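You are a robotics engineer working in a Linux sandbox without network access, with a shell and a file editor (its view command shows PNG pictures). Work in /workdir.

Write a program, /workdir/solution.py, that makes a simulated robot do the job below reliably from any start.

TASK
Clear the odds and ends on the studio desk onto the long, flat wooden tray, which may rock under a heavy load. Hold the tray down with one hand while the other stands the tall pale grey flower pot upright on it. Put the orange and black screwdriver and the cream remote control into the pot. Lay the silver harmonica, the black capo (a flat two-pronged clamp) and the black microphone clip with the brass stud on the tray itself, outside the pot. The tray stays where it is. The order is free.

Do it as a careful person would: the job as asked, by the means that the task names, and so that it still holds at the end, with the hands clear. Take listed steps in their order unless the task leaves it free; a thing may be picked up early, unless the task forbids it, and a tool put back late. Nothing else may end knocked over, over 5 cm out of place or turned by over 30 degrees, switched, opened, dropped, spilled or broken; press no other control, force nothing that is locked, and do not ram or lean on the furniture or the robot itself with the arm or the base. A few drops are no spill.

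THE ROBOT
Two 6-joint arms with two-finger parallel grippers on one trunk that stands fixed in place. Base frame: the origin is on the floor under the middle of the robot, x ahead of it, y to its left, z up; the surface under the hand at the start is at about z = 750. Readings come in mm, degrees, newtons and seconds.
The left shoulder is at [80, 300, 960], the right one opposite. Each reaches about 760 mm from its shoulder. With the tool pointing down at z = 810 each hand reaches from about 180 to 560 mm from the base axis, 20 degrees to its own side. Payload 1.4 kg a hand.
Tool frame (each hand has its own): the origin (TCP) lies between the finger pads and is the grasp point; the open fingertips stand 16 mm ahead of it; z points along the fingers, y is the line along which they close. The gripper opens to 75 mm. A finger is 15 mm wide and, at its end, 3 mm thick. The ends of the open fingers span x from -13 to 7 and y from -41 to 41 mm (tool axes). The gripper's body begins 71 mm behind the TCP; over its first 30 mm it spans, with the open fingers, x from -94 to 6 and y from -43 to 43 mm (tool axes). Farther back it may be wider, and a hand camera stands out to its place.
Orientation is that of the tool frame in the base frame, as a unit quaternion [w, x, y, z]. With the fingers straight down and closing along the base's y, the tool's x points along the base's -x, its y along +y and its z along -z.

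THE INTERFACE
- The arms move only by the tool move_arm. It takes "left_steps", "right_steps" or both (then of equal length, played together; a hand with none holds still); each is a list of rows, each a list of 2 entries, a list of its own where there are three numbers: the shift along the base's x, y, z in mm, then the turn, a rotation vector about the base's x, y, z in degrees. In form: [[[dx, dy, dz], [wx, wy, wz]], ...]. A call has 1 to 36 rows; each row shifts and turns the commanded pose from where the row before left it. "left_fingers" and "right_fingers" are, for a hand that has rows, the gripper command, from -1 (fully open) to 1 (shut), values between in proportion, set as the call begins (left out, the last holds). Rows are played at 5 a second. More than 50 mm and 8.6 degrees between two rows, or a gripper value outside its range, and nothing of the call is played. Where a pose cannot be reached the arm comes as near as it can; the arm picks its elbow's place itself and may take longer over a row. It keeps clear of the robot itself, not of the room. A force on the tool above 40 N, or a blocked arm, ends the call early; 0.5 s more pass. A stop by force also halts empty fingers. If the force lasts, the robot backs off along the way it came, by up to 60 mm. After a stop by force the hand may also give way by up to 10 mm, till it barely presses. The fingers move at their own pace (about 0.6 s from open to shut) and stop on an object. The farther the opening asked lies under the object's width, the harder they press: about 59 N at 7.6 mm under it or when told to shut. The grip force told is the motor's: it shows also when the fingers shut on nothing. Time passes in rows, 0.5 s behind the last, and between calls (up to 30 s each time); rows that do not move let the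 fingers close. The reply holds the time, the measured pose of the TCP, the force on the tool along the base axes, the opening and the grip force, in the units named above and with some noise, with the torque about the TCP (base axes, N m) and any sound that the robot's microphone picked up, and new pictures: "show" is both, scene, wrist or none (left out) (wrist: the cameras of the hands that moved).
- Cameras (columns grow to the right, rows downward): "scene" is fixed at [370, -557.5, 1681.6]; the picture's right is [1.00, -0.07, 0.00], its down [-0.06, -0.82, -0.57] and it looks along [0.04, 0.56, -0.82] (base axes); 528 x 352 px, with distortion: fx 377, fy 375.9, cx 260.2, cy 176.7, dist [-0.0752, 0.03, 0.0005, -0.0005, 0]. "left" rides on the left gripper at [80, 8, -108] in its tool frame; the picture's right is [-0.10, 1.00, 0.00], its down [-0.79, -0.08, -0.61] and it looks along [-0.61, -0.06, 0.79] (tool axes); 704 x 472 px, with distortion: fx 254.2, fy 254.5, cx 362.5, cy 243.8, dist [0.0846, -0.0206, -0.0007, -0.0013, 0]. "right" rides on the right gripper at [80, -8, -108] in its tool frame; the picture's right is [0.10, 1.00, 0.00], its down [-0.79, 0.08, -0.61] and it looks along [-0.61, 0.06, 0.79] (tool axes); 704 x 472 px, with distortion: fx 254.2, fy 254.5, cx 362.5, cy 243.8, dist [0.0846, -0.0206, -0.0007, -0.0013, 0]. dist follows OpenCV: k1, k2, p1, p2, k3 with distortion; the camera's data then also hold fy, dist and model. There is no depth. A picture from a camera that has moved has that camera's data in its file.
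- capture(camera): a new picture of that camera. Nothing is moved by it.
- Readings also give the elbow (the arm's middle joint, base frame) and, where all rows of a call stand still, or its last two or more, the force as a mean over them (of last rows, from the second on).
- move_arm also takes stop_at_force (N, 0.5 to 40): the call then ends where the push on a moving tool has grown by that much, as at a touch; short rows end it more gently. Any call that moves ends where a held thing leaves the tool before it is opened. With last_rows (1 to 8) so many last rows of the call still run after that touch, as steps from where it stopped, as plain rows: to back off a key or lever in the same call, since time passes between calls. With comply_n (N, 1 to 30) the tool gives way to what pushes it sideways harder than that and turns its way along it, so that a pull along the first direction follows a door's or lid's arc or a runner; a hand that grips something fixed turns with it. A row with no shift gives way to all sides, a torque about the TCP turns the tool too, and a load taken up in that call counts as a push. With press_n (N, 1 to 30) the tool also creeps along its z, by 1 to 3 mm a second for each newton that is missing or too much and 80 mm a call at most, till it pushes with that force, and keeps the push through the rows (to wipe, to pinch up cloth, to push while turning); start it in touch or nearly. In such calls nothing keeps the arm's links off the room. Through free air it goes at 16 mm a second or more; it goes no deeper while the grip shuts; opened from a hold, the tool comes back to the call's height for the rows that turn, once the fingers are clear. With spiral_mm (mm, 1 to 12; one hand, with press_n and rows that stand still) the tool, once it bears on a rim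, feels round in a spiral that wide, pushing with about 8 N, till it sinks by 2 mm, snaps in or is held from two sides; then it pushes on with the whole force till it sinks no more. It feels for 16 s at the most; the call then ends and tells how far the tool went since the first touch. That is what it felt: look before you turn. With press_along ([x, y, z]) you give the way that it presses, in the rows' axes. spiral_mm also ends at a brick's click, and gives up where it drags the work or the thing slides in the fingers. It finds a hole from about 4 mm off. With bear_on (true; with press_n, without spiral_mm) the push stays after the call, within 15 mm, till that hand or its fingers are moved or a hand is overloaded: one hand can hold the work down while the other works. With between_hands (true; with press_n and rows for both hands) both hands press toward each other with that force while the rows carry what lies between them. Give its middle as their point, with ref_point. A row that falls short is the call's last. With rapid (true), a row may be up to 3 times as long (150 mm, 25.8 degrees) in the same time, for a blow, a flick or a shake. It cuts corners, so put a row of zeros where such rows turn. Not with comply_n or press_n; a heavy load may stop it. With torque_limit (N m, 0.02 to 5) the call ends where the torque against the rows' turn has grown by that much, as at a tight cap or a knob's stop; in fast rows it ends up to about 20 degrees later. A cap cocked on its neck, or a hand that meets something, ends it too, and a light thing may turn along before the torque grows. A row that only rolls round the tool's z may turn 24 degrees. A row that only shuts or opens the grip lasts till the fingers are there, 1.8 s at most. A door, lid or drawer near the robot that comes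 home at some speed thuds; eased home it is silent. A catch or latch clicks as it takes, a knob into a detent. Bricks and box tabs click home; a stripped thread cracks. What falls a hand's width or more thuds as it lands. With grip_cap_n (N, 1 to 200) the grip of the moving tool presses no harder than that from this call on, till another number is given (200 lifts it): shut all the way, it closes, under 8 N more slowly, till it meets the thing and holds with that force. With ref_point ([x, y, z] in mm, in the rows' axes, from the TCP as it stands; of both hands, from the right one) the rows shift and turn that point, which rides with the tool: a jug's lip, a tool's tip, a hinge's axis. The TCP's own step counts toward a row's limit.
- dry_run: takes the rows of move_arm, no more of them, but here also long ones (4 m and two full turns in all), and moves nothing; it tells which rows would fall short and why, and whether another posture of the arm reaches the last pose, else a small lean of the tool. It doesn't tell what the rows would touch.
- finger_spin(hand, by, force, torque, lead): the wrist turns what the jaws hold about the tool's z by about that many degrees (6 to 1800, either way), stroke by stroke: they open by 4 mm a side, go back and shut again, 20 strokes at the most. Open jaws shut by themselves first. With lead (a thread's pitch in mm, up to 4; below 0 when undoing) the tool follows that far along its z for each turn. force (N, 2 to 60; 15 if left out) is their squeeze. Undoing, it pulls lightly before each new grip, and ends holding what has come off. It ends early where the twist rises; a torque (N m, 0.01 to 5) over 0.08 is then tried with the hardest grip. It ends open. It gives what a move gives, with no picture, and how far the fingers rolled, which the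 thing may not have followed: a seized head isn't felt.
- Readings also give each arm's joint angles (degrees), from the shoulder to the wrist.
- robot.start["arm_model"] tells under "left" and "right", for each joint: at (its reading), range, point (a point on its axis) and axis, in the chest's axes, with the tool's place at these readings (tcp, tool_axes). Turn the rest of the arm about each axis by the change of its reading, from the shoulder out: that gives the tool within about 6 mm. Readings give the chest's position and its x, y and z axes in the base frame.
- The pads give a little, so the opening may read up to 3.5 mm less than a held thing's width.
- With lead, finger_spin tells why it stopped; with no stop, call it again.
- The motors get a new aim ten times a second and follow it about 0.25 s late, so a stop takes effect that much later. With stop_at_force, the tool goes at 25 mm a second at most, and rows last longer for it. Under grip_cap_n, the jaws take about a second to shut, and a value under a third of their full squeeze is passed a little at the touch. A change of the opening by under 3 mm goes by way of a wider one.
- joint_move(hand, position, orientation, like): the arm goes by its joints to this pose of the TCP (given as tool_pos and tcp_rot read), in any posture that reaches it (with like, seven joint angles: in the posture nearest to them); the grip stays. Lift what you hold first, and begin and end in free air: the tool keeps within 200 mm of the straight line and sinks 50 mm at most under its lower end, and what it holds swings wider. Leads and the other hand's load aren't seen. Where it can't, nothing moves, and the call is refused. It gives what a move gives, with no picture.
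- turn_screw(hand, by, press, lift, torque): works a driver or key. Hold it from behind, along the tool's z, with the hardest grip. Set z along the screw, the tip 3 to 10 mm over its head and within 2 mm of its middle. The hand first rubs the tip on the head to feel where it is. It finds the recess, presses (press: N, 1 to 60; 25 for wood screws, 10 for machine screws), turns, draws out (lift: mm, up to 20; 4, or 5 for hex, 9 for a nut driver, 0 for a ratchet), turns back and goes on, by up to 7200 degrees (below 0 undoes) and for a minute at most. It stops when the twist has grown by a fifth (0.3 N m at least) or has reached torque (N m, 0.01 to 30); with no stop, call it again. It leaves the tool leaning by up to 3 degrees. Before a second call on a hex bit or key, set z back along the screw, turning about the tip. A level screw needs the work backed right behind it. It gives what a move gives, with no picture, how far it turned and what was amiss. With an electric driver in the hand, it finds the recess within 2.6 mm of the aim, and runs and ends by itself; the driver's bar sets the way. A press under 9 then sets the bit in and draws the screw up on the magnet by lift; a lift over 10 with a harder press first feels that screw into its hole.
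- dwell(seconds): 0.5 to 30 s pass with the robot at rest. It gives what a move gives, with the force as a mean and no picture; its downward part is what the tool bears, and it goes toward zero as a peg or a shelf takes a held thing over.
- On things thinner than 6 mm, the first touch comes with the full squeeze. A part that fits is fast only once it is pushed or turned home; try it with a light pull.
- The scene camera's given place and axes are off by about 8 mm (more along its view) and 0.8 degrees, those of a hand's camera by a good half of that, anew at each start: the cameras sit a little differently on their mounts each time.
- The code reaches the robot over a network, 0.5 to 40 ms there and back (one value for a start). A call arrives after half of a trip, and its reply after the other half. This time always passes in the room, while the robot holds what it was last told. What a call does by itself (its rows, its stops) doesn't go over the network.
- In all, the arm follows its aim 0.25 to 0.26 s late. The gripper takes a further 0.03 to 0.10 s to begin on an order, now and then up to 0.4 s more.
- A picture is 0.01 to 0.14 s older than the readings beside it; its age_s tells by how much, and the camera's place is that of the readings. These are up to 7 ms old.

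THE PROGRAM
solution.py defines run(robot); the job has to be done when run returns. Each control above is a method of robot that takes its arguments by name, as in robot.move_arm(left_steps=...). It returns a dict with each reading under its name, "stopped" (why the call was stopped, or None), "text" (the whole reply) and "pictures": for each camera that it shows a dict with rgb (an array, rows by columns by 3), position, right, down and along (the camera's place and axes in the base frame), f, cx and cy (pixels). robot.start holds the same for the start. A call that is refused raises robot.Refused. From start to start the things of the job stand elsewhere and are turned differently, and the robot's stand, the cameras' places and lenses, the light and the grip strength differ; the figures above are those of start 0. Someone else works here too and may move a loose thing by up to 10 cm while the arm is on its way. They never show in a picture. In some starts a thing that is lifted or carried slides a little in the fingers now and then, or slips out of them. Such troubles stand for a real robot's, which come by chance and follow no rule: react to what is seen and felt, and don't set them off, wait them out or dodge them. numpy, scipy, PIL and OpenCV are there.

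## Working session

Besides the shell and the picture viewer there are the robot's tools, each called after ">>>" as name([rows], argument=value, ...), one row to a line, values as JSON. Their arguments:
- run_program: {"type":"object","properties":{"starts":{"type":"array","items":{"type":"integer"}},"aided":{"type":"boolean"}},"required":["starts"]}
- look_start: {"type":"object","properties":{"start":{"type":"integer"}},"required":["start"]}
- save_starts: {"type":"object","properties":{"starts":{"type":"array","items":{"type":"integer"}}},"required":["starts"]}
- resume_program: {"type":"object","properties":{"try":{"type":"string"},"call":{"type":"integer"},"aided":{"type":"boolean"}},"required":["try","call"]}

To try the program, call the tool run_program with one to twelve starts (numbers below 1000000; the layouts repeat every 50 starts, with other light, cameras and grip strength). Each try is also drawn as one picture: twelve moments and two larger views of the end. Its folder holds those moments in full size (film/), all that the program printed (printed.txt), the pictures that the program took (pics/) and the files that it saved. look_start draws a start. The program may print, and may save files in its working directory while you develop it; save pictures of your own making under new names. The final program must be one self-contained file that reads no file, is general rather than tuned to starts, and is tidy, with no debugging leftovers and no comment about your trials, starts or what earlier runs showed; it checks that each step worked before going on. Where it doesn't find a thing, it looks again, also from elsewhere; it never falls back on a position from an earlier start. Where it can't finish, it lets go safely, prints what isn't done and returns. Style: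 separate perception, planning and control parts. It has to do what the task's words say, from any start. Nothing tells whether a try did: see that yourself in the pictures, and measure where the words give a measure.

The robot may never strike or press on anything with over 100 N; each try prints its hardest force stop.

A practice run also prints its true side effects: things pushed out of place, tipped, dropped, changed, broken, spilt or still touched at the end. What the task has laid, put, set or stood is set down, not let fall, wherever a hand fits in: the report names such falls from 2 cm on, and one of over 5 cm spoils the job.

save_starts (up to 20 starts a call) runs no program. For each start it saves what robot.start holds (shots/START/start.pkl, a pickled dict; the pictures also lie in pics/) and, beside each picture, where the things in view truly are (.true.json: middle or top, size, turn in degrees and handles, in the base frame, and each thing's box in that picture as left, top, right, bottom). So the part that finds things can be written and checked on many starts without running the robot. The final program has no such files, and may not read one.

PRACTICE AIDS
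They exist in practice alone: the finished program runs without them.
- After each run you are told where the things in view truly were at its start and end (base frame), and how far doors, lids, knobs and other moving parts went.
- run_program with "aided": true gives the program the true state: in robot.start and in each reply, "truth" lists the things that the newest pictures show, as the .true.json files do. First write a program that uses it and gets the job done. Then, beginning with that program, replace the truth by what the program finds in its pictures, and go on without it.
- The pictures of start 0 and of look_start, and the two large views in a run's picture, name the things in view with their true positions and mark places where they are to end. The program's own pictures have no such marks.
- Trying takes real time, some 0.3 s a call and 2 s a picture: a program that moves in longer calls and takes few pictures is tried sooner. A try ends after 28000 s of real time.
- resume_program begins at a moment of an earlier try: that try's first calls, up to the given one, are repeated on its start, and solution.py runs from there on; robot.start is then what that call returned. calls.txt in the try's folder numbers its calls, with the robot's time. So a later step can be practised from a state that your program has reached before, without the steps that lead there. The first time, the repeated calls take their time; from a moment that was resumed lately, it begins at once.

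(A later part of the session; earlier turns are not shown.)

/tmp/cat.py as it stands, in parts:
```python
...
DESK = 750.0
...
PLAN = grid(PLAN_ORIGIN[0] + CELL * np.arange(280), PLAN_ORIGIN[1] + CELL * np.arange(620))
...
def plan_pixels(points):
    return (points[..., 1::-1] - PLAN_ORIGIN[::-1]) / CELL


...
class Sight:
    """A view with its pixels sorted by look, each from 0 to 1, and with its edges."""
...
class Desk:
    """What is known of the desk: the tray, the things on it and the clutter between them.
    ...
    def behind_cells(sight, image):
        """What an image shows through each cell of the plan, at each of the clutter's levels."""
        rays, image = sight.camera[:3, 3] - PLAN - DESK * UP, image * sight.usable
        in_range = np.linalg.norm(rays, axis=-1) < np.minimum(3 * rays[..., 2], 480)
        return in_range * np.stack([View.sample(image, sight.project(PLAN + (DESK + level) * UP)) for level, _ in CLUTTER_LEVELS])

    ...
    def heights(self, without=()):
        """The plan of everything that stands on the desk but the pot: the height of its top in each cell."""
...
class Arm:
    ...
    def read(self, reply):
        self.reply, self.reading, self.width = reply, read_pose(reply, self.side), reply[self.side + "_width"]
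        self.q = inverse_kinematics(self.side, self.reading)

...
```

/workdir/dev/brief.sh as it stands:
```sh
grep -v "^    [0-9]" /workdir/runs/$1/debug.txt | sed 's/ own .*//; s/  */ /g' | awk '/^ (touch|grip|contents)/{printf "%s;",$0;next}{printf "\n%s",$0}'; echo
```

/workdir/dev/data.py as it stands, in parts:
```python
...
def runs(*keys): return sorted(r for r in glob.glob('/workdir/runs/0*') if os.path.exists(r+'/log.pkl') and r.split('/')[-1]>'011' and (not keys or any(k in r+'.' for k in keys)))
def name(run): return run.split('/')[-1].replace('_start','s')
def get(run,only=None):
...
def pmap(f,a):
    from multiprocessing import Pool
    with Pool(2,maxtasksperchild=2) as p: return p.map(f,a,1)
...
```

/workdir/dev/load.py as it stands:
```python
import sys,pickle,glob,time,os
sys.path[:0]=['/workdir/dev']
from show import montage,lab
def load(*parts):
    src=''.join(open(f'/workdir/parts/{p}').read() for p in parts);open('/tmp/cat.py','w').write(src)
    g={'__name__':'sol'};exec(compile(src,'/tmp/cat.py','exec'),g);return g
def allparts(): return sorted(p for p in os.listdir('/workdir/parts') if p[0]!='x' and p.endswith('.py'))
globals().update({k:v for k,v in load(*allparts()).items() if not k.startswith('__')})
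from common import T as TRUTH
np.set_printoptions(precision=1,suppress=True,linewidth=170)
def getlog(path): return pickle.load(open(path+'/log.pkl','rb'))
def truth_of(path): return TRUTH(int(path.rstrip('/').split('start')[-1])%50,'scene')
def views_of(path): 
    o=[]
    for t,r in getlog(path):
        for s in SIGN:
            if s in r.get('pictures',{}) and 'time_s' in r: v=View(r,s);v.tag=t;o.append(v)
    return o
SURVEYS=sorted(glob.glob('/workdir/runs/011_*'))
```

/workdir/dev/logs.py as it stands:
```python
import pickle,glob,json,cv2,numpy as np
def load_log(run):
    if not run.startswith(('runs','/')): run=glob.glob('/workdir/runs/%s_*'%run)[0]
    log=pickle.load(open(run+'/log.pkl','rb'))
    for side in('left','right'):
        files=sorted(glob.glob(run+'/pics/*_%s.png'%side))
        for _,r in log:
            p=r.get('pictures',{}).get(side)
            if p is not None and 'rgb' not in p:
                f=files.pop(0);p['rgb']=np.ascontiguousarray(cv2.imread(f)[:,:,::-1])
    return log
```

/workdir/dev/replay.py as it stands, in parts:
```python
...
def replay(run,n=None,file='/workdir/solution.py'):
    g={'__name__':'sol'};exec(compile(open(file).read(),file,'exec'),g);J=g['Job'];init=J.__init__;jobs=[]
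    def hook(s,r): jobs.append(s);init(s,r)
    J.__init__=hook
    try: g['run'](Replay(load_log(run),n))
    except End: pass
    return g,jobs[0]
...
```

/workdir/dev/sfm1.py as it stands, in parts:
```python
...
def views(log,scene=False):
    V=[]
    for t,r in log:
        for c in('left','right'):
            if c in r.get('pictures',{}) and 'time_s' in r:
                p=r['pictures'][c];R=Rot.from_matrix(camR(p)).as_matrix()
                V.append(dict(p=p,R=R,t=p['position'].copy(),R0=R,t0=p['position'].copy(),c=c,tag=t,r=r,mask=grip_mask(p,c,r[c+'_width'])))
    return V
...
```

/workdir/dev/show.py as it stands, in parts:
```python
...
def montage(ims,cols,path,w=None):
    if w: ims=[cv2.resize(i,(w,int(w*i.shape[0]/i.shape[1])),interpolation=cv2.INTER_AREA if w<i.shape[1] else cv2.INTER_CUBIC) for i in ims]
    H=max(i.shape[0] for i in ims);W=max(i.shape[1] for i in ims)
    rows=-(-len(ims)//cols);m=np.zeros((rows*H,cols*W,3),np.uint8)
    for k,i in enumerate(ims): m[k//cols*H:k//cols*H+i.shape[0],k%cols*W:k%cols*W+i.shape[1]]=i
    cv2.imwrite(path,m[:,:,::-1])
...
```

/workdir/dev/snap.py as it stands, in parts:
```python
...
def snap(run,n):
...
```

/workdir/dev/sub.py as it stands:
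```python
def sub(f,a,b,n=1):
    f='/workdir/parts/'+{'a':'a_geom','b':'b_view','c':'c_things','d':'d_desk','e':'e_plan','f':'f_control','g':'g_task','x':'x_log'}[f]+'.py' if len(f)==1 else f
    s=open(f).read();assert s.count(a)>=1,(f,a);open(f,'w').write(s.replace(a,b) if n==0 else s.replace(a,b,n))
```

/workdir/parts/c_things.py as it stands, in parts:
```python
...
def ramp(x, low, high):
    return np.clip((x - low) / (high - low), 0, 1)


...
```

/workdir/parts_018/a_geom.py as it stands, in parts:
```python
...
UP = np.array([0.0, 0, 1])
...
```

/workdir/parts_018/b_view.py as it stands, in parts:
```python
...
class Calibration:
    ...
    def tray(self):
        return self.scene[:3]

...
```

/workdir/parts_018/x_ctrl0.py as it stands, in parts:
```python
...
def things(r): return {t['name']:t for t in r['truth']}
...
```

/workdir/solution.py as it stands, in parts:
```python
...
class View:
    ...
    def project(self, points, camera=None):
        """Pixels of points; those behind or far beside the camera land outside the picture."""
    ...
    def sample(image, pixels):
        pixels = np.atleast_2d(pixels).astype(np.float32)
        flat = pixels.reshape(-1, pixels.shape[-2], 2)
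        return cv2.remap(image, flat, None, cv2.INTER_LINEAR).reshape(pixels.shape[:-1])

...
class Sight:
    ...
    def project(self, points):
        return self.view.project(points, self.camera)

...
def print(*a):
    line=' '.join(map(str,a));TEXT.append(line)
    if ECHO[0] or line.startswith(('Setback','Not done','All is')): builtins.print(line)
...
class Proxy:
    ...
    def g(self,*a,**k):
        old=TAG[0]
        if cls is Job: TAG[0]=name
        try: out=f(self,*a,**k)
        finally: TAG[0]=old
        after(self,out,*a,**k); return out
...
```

```bash
cd /workdir/dev && export OMP_NUM_THREADS=1 OPENBLAS_NUM_THREADS=1 && cat replay.py world.py show.py && sh brief.sh 018_start110 | head -40; ls /workdir/runs/018_start110/pics | head -30
```

```text
# feeds a try's recorded replies to the program, to look at its decisions again
import sys,runpy,pickle,numpy as np
sys.path.insert(0,'/workdir/dev')
from logs import load_log
class End(BaseException): pass
class Replay:
    replay=True;Refused=KeyError
    def __init__(s,log,n): s.log=log[:n];s.start=log[0][1];s.k=0
    def move_arm(s,**k):
        s.k+=1
        if s.k>=len(s.log): raise End
        return s.log[s.k][1]
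def replay(run,n=None,file='/workdir/solution.py'):
    g={'__name__':'sol'};exec(compile(open(file).read(),file,'exec'),g);J=g['Job'];init=J.__init__;jobs=[]
    def hook(s,r): jobs.append(s);init(s,r)
    J.__init__=hook
    try: g['run'](Replay(load_log(run),n))
    except End: pass
    return g,jobs[0]
if __name__=='__main__': replay(sys.argv[1],int(sys.argv[2]) if len(sys.argv)>2 else None)
# layouts built from the saved truth, for trying the planner without the robot
from load import *
import copy
NAMES={'pot':'flower pot','screwdriver':'cross screwdriver','remote':'remote control','capo':'capo','clip':'microphone clip','harmonica':'harmonica'}
def base():
    if not os.path.exists('/tmp/base.pkl'):
        D=Desk(views_of(SURVEYS[0]));pickle.dump((D.wood_seen,D.other_seen),open('/tmp/base.pkl','wb'))
    return pickle.load(open('/tmp/base.pkl','rb'))
W,O=base()
class Cal:
    mounts={s:View(getlog(SURVEYS[0])[0][1],s).given_mount for s in SIGN}
    def joints(s,side,T): return inverse_kinematics(side,T)
def layout(k):
    t={}
    for c in('left','right','scene'): t.update(TRUTH(k,c))
    o=np.array(t['capo']['centre'][:2])-[574,-48];D=Desk.__new__(Desk);C=D.calibration=Cal();tr=t['keyboard tray']
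    C.tray=np.r_[tr['centre'][:2],(tr['yaw']+180)%180-90];C.scene=np.r_[C.tray,348+o[0]];C.lip_side=-1 if tr['yaw']<0 else 1
    sh=(int(round((o[0]+2)/2)),int(round((o[1]-50)/2)));D.wood_seen=np.roll(W,sh,(1,2));D.other_seen=np.roll(O,sh,(1,2))
    D.lost=set();D.things={'tablet':Thing('tablet',SHAPES['tablet'][0],[680+o[0],42+o[1],0],DESK)}
    for n,tn in NAMES.items():
        c=np.array(t[tn]['centre'][:2],float);yaw=t[tn]['yaw']+{'remote':90,'capo':90,'clip':90}.get(n,0);v=0
        if n=='clip':
            if t[tn]['tilt']: v=1
            else: c+=turn(2,yaw)[:2,1]*9
        D.things[n]=Thing(n,SHAPES[n][v],np.r_[c,0 if n=='pot' else yaw],DESK)
    return D
def describe(T):
    R=T[:3,:3];tilt=np.degrees(np.arcsin(R[2,1]));yaw=np.degrees(np.arctan2(-R[0,1],R[1,1]));M=(turn(2,yaw)@turn(0,tilt)).T@R
    return '[%d %d %d y%d l%d t%d]'%(*T[:3,3],yaw,np.degrees(np.arctan2(M[0,2],-M[2,2])),tilt)
import sys,pickle,cv2,numpy as np
def montage(ims,cols,path,w=None):
    if w: ims=[cv2.resize(i,(w,int(w*i.shape[0]/i.shape[1])),interpolation=cv2.INTER_AREA if w<i.shape[1] else cv2.INTER_CUBIC) for i in ims]
    H=max(i.shape[0] for i in ims);W=max(i.shape[1] for i in ims)
    rows=-(-len(ims)//cols);m=np.zeros((rows*H,cols*W,3),np.uint8)
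    for k,i in enumerate(ims): m[k//cols*H:k//cols*H+i.shape[0],k%cols*W:k%cols*W+i.shape[1]]=i
    cv2.imwrite(path,m[:,:,::-1])
def lab(im,t):
    im=np.ascontiguousarray(im).copy();cv2.putText(im,t,(5,22),0,.7,(255,255,0),2);return im
if __name__=='__main__':
    from logs import load_log;log=load_log(sys.argv[1]);cams=sys.argv[2].split(',')
    tags=sys.argv[5].split(',') if len(sys.argv)>5 else None
    ims=[lab(r['pictures'][c]['rgb'],f'{i} {t} {c}') for i,(t,r) in enumerate(log) for c in cams if c in r.get('pictures',{}) and (not tags or t in tags or str(i) in tags)]
    montage(ims,int(sys.argv[3]),'/workdir/pics/v.png',int(sys.argv[4]))

 find pot [ 616. -172.5 0. ] q0.72 v0
 find screwdriver [574.8 97. 268.1] q0.69 v0
 find clip [497. 260.5 0. ] q0.77 v0
 find capo [570. -49. -1.6] q0.82 v0
 find remote [ 382.1 -316.3 89.9] q0.86 v0
 find harmonica [365. 341.2 86.6] q0.72 v0
 find tablet [680.5 37. 0. ] q0.94 v0
tray [445.8 -10.7 0. 343.9] -1
plan harmonica -110.0 left -0.1 w28 o38 skew0 [362 304 766 y86 l42 t0] 18.7s
 find harmonica [365.1 342. 89.6] q0.80 v0 pic 8
plan harmonica -110.0 left -2.0 w28 o38 skew-10 [365 314 767 y-100 l-17 t0] 3.0s
 find harmonica [365. 339.7 84.7] q0.77 v0 pic 9 touch 8.3; grip 27.3 of 28; touch 12.8;
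 find harmonica [448.5 136.3 84. ] q0.77 v0 pic 24
 (ahead) capo -110.0 None 5.1s
 (ahead) capo -110.0 None 1.1s
 (ahead) clip -110.0 None 6.5s
 (ahead) clip -110.0 None 7.4s
 (ahead) capo -110.0 None 1.0s
 (ahead) capo -110.0 None 1.1s
plan clip -140.0 left 1.8 w55 o75 skew0 [497 255 766 y-90 l0 t0] 1.5s
 find clip [497. 258.3 0. ] q0.84 v0 pic 25 touch 0.2; grip 54.4 of 55; touch 1.0;
 find clip [444.2 49.4 0.1] q0.82 v0 pic 40
plan capo -140.0 right 0.8 w9 o30 skew0 [550 -63 770 y77 l12 t-12] 1.5s
 find capo [569.2 -53.4 -0.5] q0.79 v0 pic 42 touch -3.4; grip 8.1 of 9; touch 10.1;
 find capo [479.2 -6.1 18.1] q0.73 v0 pic 57
plan pot -140.0 right 1.9 w9 o52 skew0 [592 -107 915 y20 l42 t0] 1.2s touch 0.8;
 find pot [ 617.5 -168. 0. ] q0.88 v0 pic 63 grip 9.0 of 9; touch 0.5;
 find pot [ 463.6 -154.1 0. ] q0.87 v0 pic 79 contents 0.000 0.000;
plan remote -140.0 right 2.3 w34 o60 skew0 [381 -352 769 y-90 l24 t4] 15.6s
 find remote [ 380.6 -313.3 89.9] q0.75 v0 pic 80 touch -0.5; grip 33.2 of 34;
 find pot [ 463.6 -153.1 0. ] q0.85 v0 pic 94 contents 0.000 0.151;
plan screwdriver -140.0 left 2.8 w32 o58 skew0 [576 171 769 y88 l-24 t-4] 8.8s
 find screwdriver [576.9 92.4 269.1] q0.79 v0 pic 96 touch -1.2; grip 31.9 of 32;
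 find pot [ 463.9 -153.6 0. ] q0.76 v0 pic 115 contents 0.041 0.229;
All is done.
000_left.json
000_left.png
000_right.json
000_right.png
000_scene.json
000_scene.png
001_left.json
001_left.png
002_left.json
002_left.png
003_left.json
003_left.png
005_right.json
005_right.png
006_right.json
006_right.png
007_right.json
007_right.png
011_left.json
011_left.png
012_left.json
012_left.png
032_left.json
032_left.png
033_left.json
033_left.png
052_left.json
052_left.png
055_right.json
055_right.png
```

```bash
cd /workdir/dev && export OMP_NUM_THREADS=1 OPENBLAS_NUM_THREADS=1 && cat > /tmp/t.py <<'E'
import sys;sys.path.insert(0,'/workdir/dev')
from snap import *
from logs import load_log
D=snap('018_start110',8)
log=load_log('/workdir/runs/018_start110')
c=D.things['harmonica'].place
def crop(M,half=90,zoom=3):
    im=cv2.applyColorMap(np.uint8(np.clip(M*255,0,255)),cv2.COLORMAP_VIRIDIS)[:,:,::-1]
    im=np.ascontiguousarray(cv2.resize(im,None,fx=zoom*2,fy=zoom*2,interpolation=cv2.INTER_NEAREST));px=lambda P:np.int32((plan_pixels(P)+.5)*zoom*2)
    cv2.polylines(im,[cv2.convexHull(px(D.things['harmonica'].solids[0]))],True,(255,0,0))
    cc=px(np.array(c));h=half*zoom;im=cv2.copyMakeBorder(im,h,h,h,h,0);return im[cc[1]:cc[1]+2*h,cc[0]:cc[0]+2*h][::-1,::-1]
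ims=[crop(w) for w in D.wood_seen]+[crop(w) for w in D.other_seen]
ims+=[log[i][1]['pictures']['left']['rgb'][40:400,170:530] for i in (8,9,3)]
montage(ims,3,'/workdir/pics/v.png',420)
E
python /tmp/t.py
```

```text
(no output)
```

View /workdir/pics/v.png

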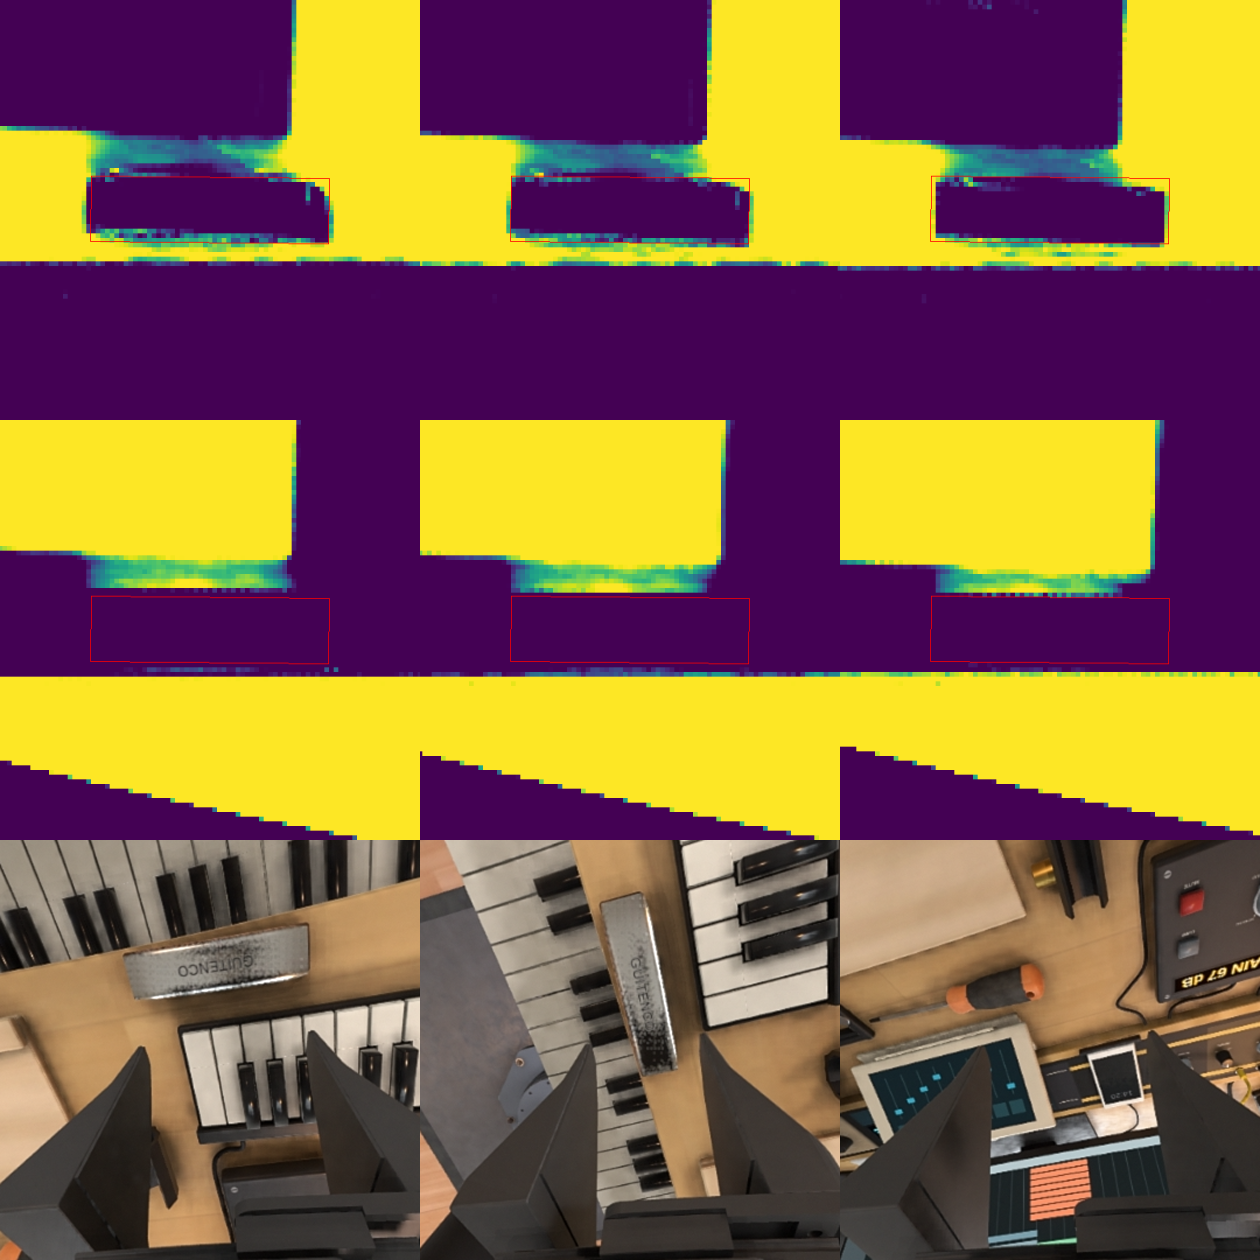

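```bash
cd /workdir/dev && export OMP_NUM_THREADS=1 OPENBLAS_NUM_THREADS=1 && cat data.py load.py && cat > /tmp/t.py <<'E'
import sys;sys.path.insert(0,'/workdir/dev')
from snap import *
import io,contextlib
run='/workdir/runs/018_start110'
with contextlib.redirect_stdout(io.StringIO()): g,J=rp.replay(run,10,run+'/solution.py')
D=J.desk
ims=[]
for v in D.calibration.views[-2:]+D.calibration.views[2:3]:
    s=g['Sight'](v,D.tray,D.front)
    cm=lambda M:cv2.applyColorMap(np.uint8(np.clip(M*255,0,255)),cv2.COLORMAP_VIRIDIS)[:,:,::-1]
    ims+=[v.lens['rgb'],cm(s.looks['wood']),cm(s.looks['ground'])]
    P=np.array([[384,y,753] for y in range(300,400,10)],float);px=s.project(P)
    print(np.round(v.sample(v.light,px),2).tolist(),np.round(v.sample(v.tint,px),2).tolist())
montage(ims,3,'/workdir/pics/v.png',560)
E
python /tmp/t.py
```

```text
# calibrated pictures of past tries, cached
from load import *
from logs import load_log
cv2.setNumThreads(1)
os.makedirs('/workdir/cache',exist_ok=True)
def runs(*keys): return sorted(r for r in glob.glob('/workdir/runs/0*') if os.path.exists(r+'/log.pkl') and r.split('/')[-1]>'011' and (not keys or any(k in r+'.' for k in keys)))
def name(run): return run.split('/')[-1].replace('_start','s')
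def get(run,only=None):
    if '/' not in run: run=runs(run+'.')[0]
    log=load_log(run);P=[(i,t,r,s) for i,(t,r) in enumerate(log) for s in SIGN if s in r.get('pictures',{})];f='/workdir/cache/'+name(run)+'.pkl'
    if not os.path.exists(f):
        C=Calibration([View(r,s) for _,_,r,s in P[:8]]);errs=[v.error for v in C.views];scenes=[C.scene]*8
        for _,_,r,s in P[8:]:
            v=View(r,s);C.add(v);errs.append(v.error);scenes.append(C.scene);v.tint=v.light=v.usable=None
        pickle.dump(({k:v for k,v in C.__dict__.items() if k!='views'},errs,scenes),open(f,'wb'))
    d,errs,scenes=pickle.load(open(f,'rb'));C=Calibration.__new__(Calibration);C.__dict__.update(d);C.scene=scenes[0];V=[]
    for k,((i,t,r,s),e,sc) in enumerate(zip(P,errs,scenes)):
        if only and not only(k,i,t): continue
        v=View(r,s);C.error=lambda *a:e;C.prepare(v);v.index,v.tag,v.tray,v.k=i,t,sc[:3],k;V.append(v)
    C.__dict__.pop("error",0);C.views=V[:8]
    return C,V
def warm(run): get(run,lambda *a:False)
def pmap(f,a):
    from multiprocessing import Pool
    with Pool(2,maxtasksperchild=2) as p: return p.map(f,a,1)
def draw(view,things,crop=None):
    im=np.ascontiguousarray(view.lens['rgb']).copy()
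    for t in things:
        for s in t.solids:
            px=view.project(s)
            if abs(px).max()<3000: cv2.polylines(im,[cv2.convexHull((px*8).astype(np.int32))],True,(255,0,255),1,16,3)
            if t.name=='pot': cv2.polylines(im,[(px[24:]*8).astype(np.int32)],True,(255,0,0),1,16,3)
    return im
if __name__=='__main__': pmap(warm,runs())
import sys,pickle,glob,time,os
sys.path[:0]=['/workdir/dev']
from show import montage,lab
def load(*parts):
    src=''.join(open(f'/workdir/parts/{p}').read() for p in parts);open('/tmp/cat.py','w').write(src)
    g={'__name__':'sol'};exec(compile(src,'/tmp/cat.py','exec'),g);return g
def allparts(): return sorted(p for p in os.listdir('/workdir/parts') if p[0]!='x' and p.endswith('.py'))
globals().update({k:v for k,v in load(*allparts()).items() if not k.startswith('__')})
from common import T as TRUTH
np.set_printoptions(precision=1,suppress=True,linewidth=170)
def getlog(path): return pickle.load(open(path+'/log.pkl','rb'))
def truth_of(path): return TRUTH(int(path.rstrip('/').split('start')[-1])%50,'scene')
def views_of(path): 
    o=[]
    for t,r in getlog(path):
        for s in SIGN:
            if s in r.get('pictures',{}) and 'time_s' in r: v=View(r,s);v.tag=t;o.append(v)
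    return o
SURVEYS=sorted(glob.glob('/workdir/runs/011_*'))
[-0.3100000023841858, -0.6700000166893005, -0.8399999737739563, -0.8600000143051147, -0.8999999761581421, -1.0199999809265137, -0.9200000166893005, -0.8999999761581421, -0.7900000214576721, -0.6700000166893005] [-0.009999999776482582, 0.009999999776482582, -0.019999999552965164, 0.029999999329447746, 0.03999999910593033, 0.009999999776482582, 0.009999999776482582, 0.05000000074505806, 0.03999999910593033, -0.009999999776482582]
[-0.25, -0.5699999928474426, -0.6899999976158142, -0.7699999809265137, -0.7599999904632568, -0.8199999928474426, -0.75, -0.7200000286102295, -0.5899999737739563, -0.38999998569488525] [-0.009999999776482582, 0.009999999776482582, 0.009999999776482582, 0.07000000029802322, 0.05999999865889549, 0.07000000029802322, 0.05999999865889549, 0.07000000029802322, 0.009999999776482582, 0.0]
[-0.15000000596046448, -0.46000000834465027, -0.6000000238418579, -0.6899999976158142, 0.0, 0.0, 0.0, 0.0, 0.0, 0.0] [0.0, 0.019999999552965164, -0.03999999910593033, 0.05000000074505806, 0.0, 0.0, 0.0, 0.0, 0.0, 0.0]
```

View /workdir/pics/v.png

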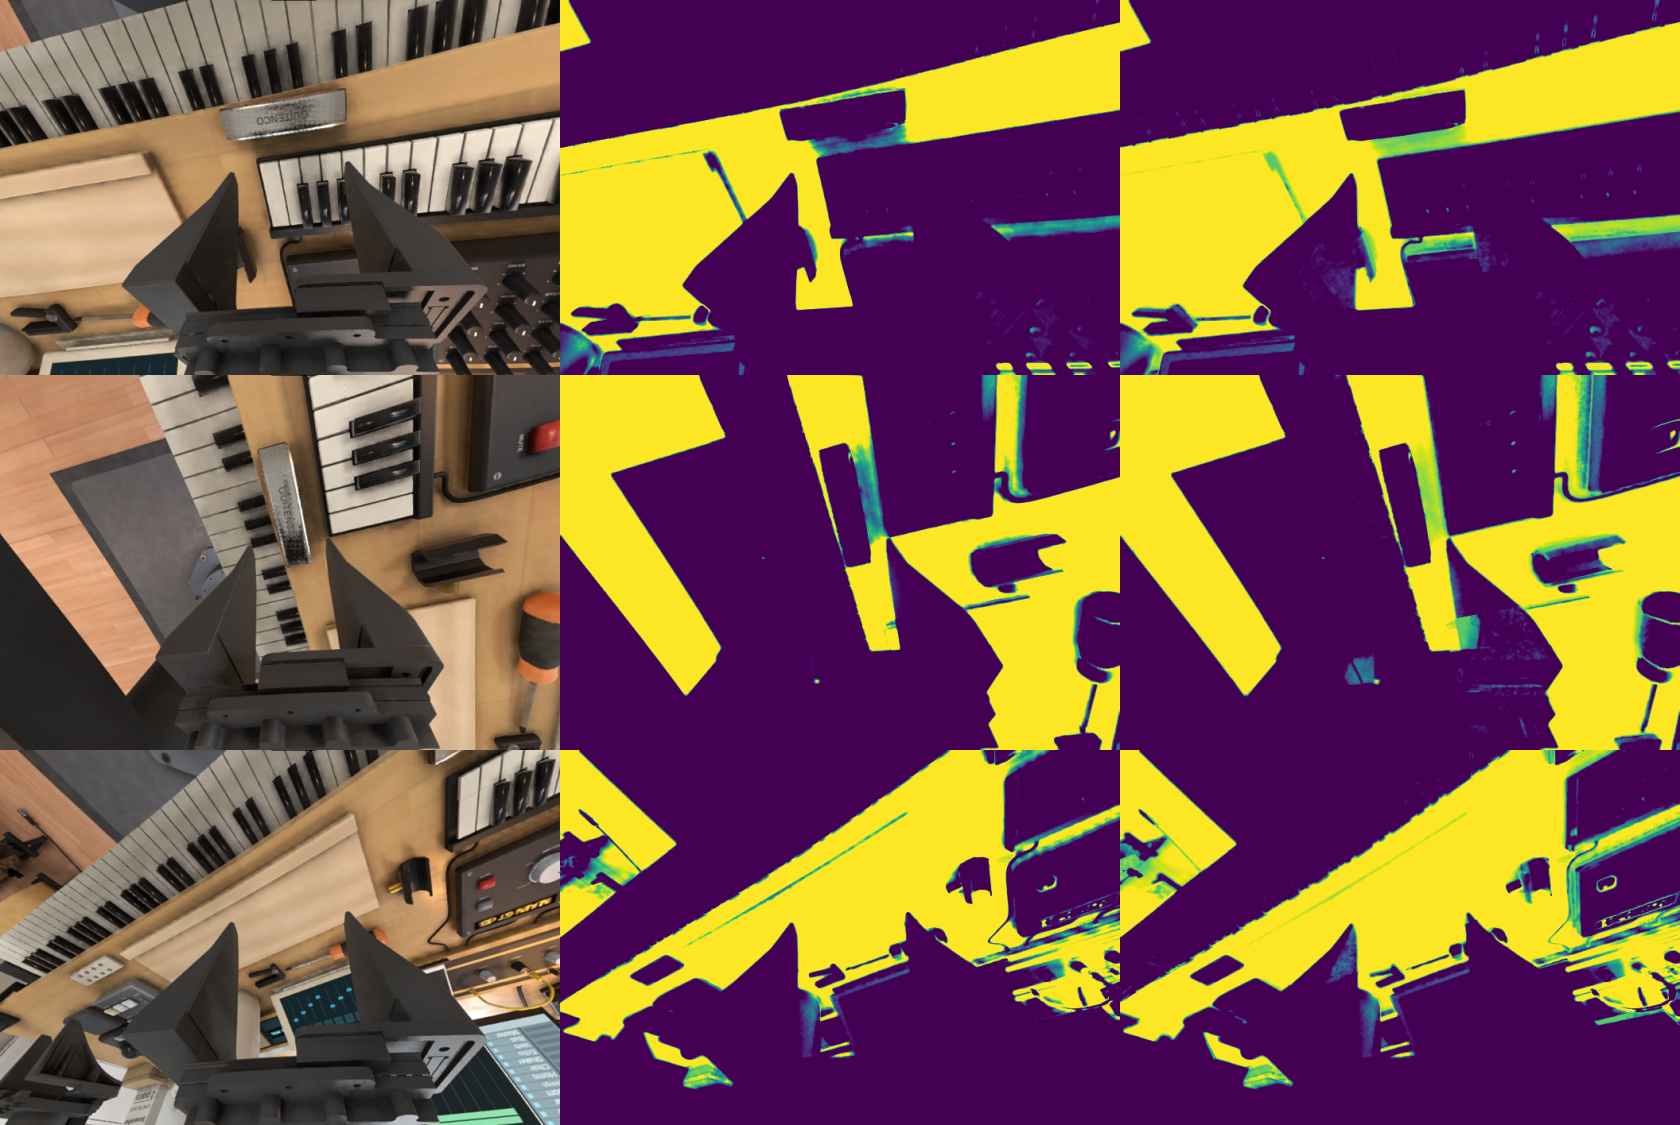

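```bash
cd /workdir/dev && export OMP_NUM_THREADS=1 OPENBLAS_NUM_THREADS=1 && cat > /tmp/t.py <<'E'
import sys;sys.path.insert(0,'/workdir/dev')
from data import *
def one(run):
    C,V=get(run,lambda k,i,t:k<8 or t in('approach',));out=[]
    import load
    for mode in('wood','ground'):
        D=Desk.__new__(Desk);D.calibration=C;D.things={};D.lost=set()
        D.wood_seen,D.other_seen=np.zeros((2,3)+PLAN.shape[:2],np.float32)
        S=[Sight(v,C.tray,C.scene[3]) for v in V]
        for s in S:
            D.wood_seen=np.maximum(D.wood_seen,D.behind_cells(s,s.looks[mode]))
        for s in S[:8]:
            D.other_seen=np.maximum(D.other_seen,D.behind_cells(s,1-s.looks[mode]))
        D.lost={'tablet'};out.append(D.heights())
    im=cv2.applyColorMap(np.uint8(np.clip((out[1]-DESK)*6,0,255)),cv2.COLORMAP_VIRIDIS)[:,:,::-1].copy()
    im[out[0]>out[1]]=(255,0,0)
    return lab(cv2.resize(im[:230][::-1,::-1],None,fx=1.3,fy=1.3,interpolation=cv2.INTER_NEAREST),name(run))
ims=pmap(one,runs('018_'))
montage(ims,2,'/workdir/pics/v.png')
E
time python /tmp/t.py
```

```text
real	1m16.274s
user	2m13.347s
sys	0m12.128s
```

View /workdir/pics/v.png

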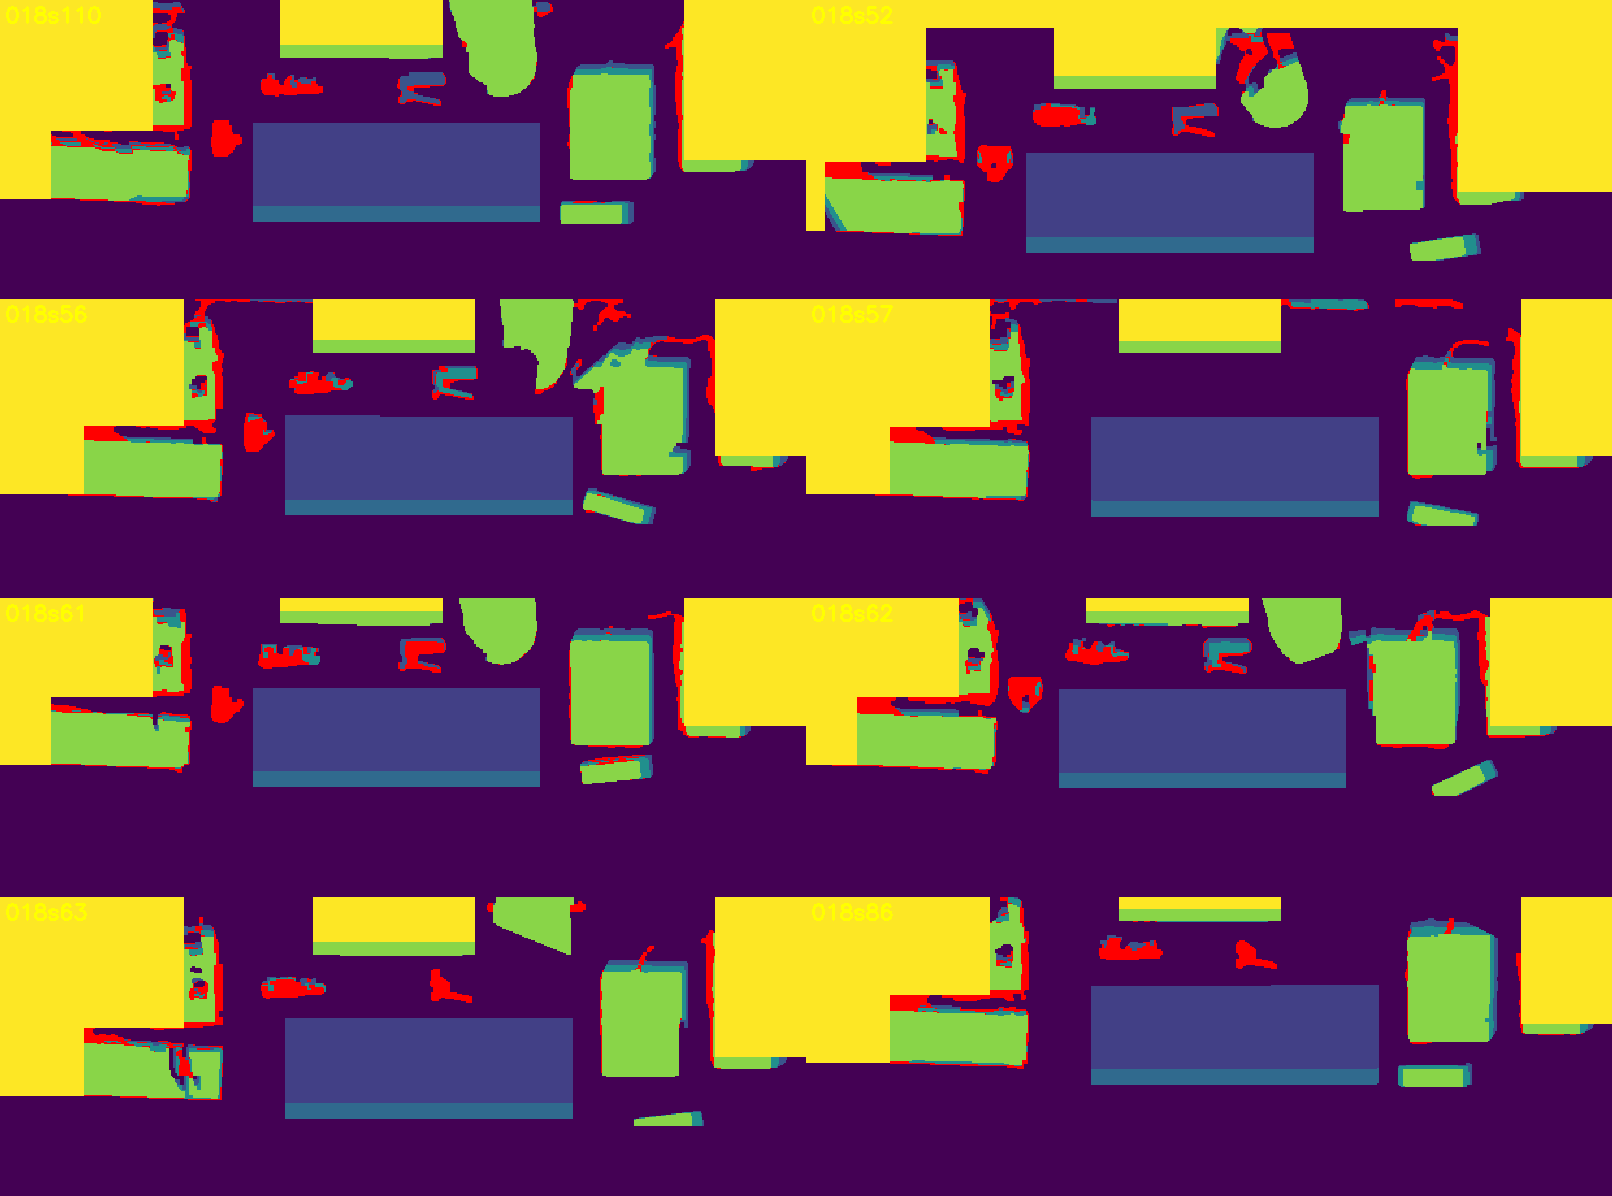

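```bash
cd /workdir/dev && export OMP_NUM_THREADS=1 OPENBLAS_NUM_THREADS=1 && python - <<'E'
from sub import sub
sub('c','''        self.looks = {"wood": wood, "warm": warm,''','''        shadow = ramp(-tint, -0.14, -0.08) * (1 - warm) * ramp(light, -1.3, -1.0)
        self.looks = {"wood": np.maximum(wood, shadow), "warm": warm,''')
E
grep -n '"wood"' ../parts/*.py | cut -c1-170
cat > /tmp/t.py <<'E'
import sys;sys.path.insert(0,'/workdir/dev')
from data import *
old={'__name__':'o'};exec(''.join(open('/workdir/parts_018/'+p).read() for p in('a_geom.py','b_view.py','c_things.py')),old)
def one(run):
    C,V=get(run,lambda k,i,t:k<8 or t in('approach',) and k<11);out=[]
    for Si in(old['Sight'],Sight):
        D=Desk.__new__(Desk);D.calibration=C;D.things={};D.lost=set()
        D.wood_seen,D.other_seen=np.zeros((2,3)+PLAN.shape[:2],np.float32)
        S=[Si(v,C.tray,C.scene[3]) for v in V]
        for s in S:
            D.wood_seen=np.maximum(D.wood_seen,D.behind_cells(s,s.looks['wood']))
        for s in S[:8]:
            D.other_seen=np.maximum(D.other_seen,D.behind_cells(s,1-s.looks['wood']))
        D.lost={'tablet'};out.append(D.heights())
    im=cv2.applyColorMap(np.uint8(np.clip((out[1]-DESK)*6,0,255)),cv2.COLORMAP_VIRIDIS)[:,:,::-1].copy()
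    im[out[0]>out[1]]=(255,0,0)
    return lab(cv2.resize(im[:230][::-1,::-1],None,fx=1.3,fy=1.3,interpolation=cv2.INTER_NEAREST),name(run))
ims=pmap(one,runs('018_'))
montage(ims,2,'/workdir/pics/v.png')
E
time python /tmp/t.py
```

```text
../parts/c_things.py:107:        self.looks = {"wood": np.maximum(wood, shadow), "warm": warm, "teal": ramp(tint, 0.75, 0.95),
../parts/d_desk.py:50:        self.wood_seen = np.maximum(self.wood_seen, self.behind_cells(sight, sight.looks["wood"]))
../parts/d_desk.py:58:        self.other_seen = np.maximum(self.other_seen, self.behind_cells(sight, 1 - sight.looks["wood"]))
real	0m43.166s
user	1m13.454s
sys	0m8.518s
```

View /workdir/pics/v.png

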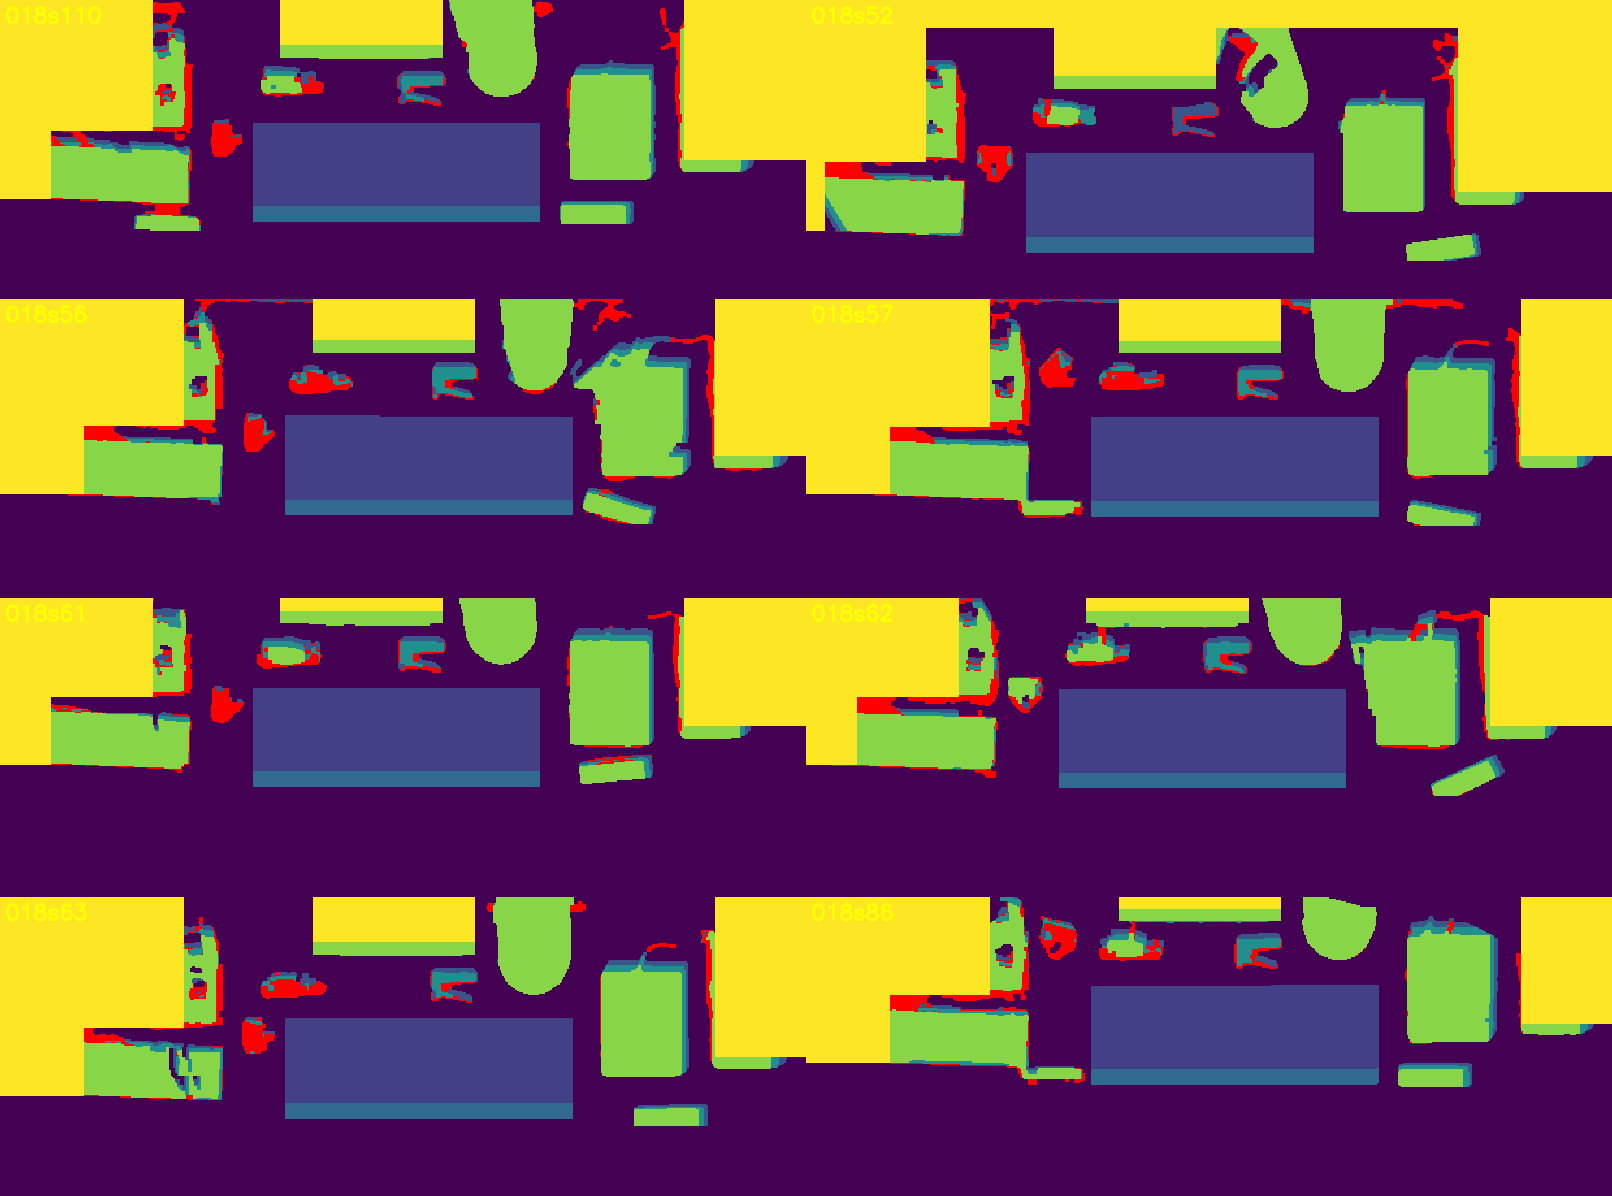

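```bash
cd /workdir/dev && export OMP_NUM_THREADS=1 OPENBLAS_NUM_THREADS=1 && cat > /tmp/t.py <<'E'
import sys;sys.path.insert(0,'/workdir/dev')
from data import *
old={'__name__':'o'};exec(''.join(open('/workdir/parts_018/'+p).read() for p in('a_geom.py','b_view.py','c_things.py')),old)
def one(run):
    C,V=get(run,lambda k,i,t:k<8 or t in('approach',) and k<11);out=[]
    for Si in(old['Sight'],Sight):
        D=Desk.__new__(Desk);D.calibration=C;D.things={};D.lost=set()
        D.wood_seen,D.other_seen=np.zeros((2,3)+PLAN.shape[:2],np.float32)
        S=[Si(v,C.tray,C.scene[3]) for v in V]
        for s in S:
            D.wood_seen=np.maximum(D.wood_seen,D.behind_cells(s,s.looks['wood']))
        for s in S[:8]:
            D.other_seen=np.maximum(D.other_seen,D.behind_cells(s,1-s.looks['wood']))
        D.lost={'tablet'};out.append(D.heights())
    ims=[]
    for v in (V[4],V[10]):
        im=cv2.resize(v.lens['rgb'],None,fx=3,fy=3,interpolation=cv2.INTER_CUBIC);im=np.uint8(255*(im/255)**.7)
        for H,col in zip(out,((255,0,0),(0,255,0))):
            for c in cv2.findContours(np.uint8(H>DESK+10),cv2.RETR_LIST,cv2.CHAIN_APPROX_NONE)[0]:
                for p in v.project(PLAN[c[:,0,1],c[:,0,0]]+(DESK+3)*UP)*3+1: cv2.circle(im,(int(p[0]),int(p[1])),1,col,-1)
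        c=np.clip(np.int32(v.project(np.array([[C.tray[0]+110,C.tray[1]+310,DESK]]))[0]*3),[350,300],[704*3-350,472*3-300])
        ims.append(im[c[1]-300:c[1]+300,c[0]-350:c[0]+350])
    return ims
ims=sum(pmap(one,runs('018_start56','018_start110')),[])
montage(ims,2,'/workdir/pics/v.png')
E
time python /tmp/t.py
```

```text
multiprocessing.pool.RemoteTraceback: 
"""
Traceback (most recent call last):
  File "/tmp/t.py", line 16, in one
    for v in (V[4],V[10]):
                   ~^^^^
IndexError: list index out of range
"""

The above exception was the direct cause of the following exception:

Traceback (most recent call last):
  File "/tmp/t.py", line 24, in <module>
    ims=sum(pmap(one,runs('018_start56','018_start110')),[])
            ~~~~^^^^^^^^^^^^^^^^^^^^^^^^^^^^^^^^^^^^^^^^
  File "/workdir/dev/data.py", line 25, in pmap
    with Pool(2,maxtasksperchild=2) as p: return p.map(f,a,1)
                                                 ~~~~~^^^^^^^
IndexError: list index out of range

real	0m13.954s
user	0m21.349s
sys	0m3.883s
```

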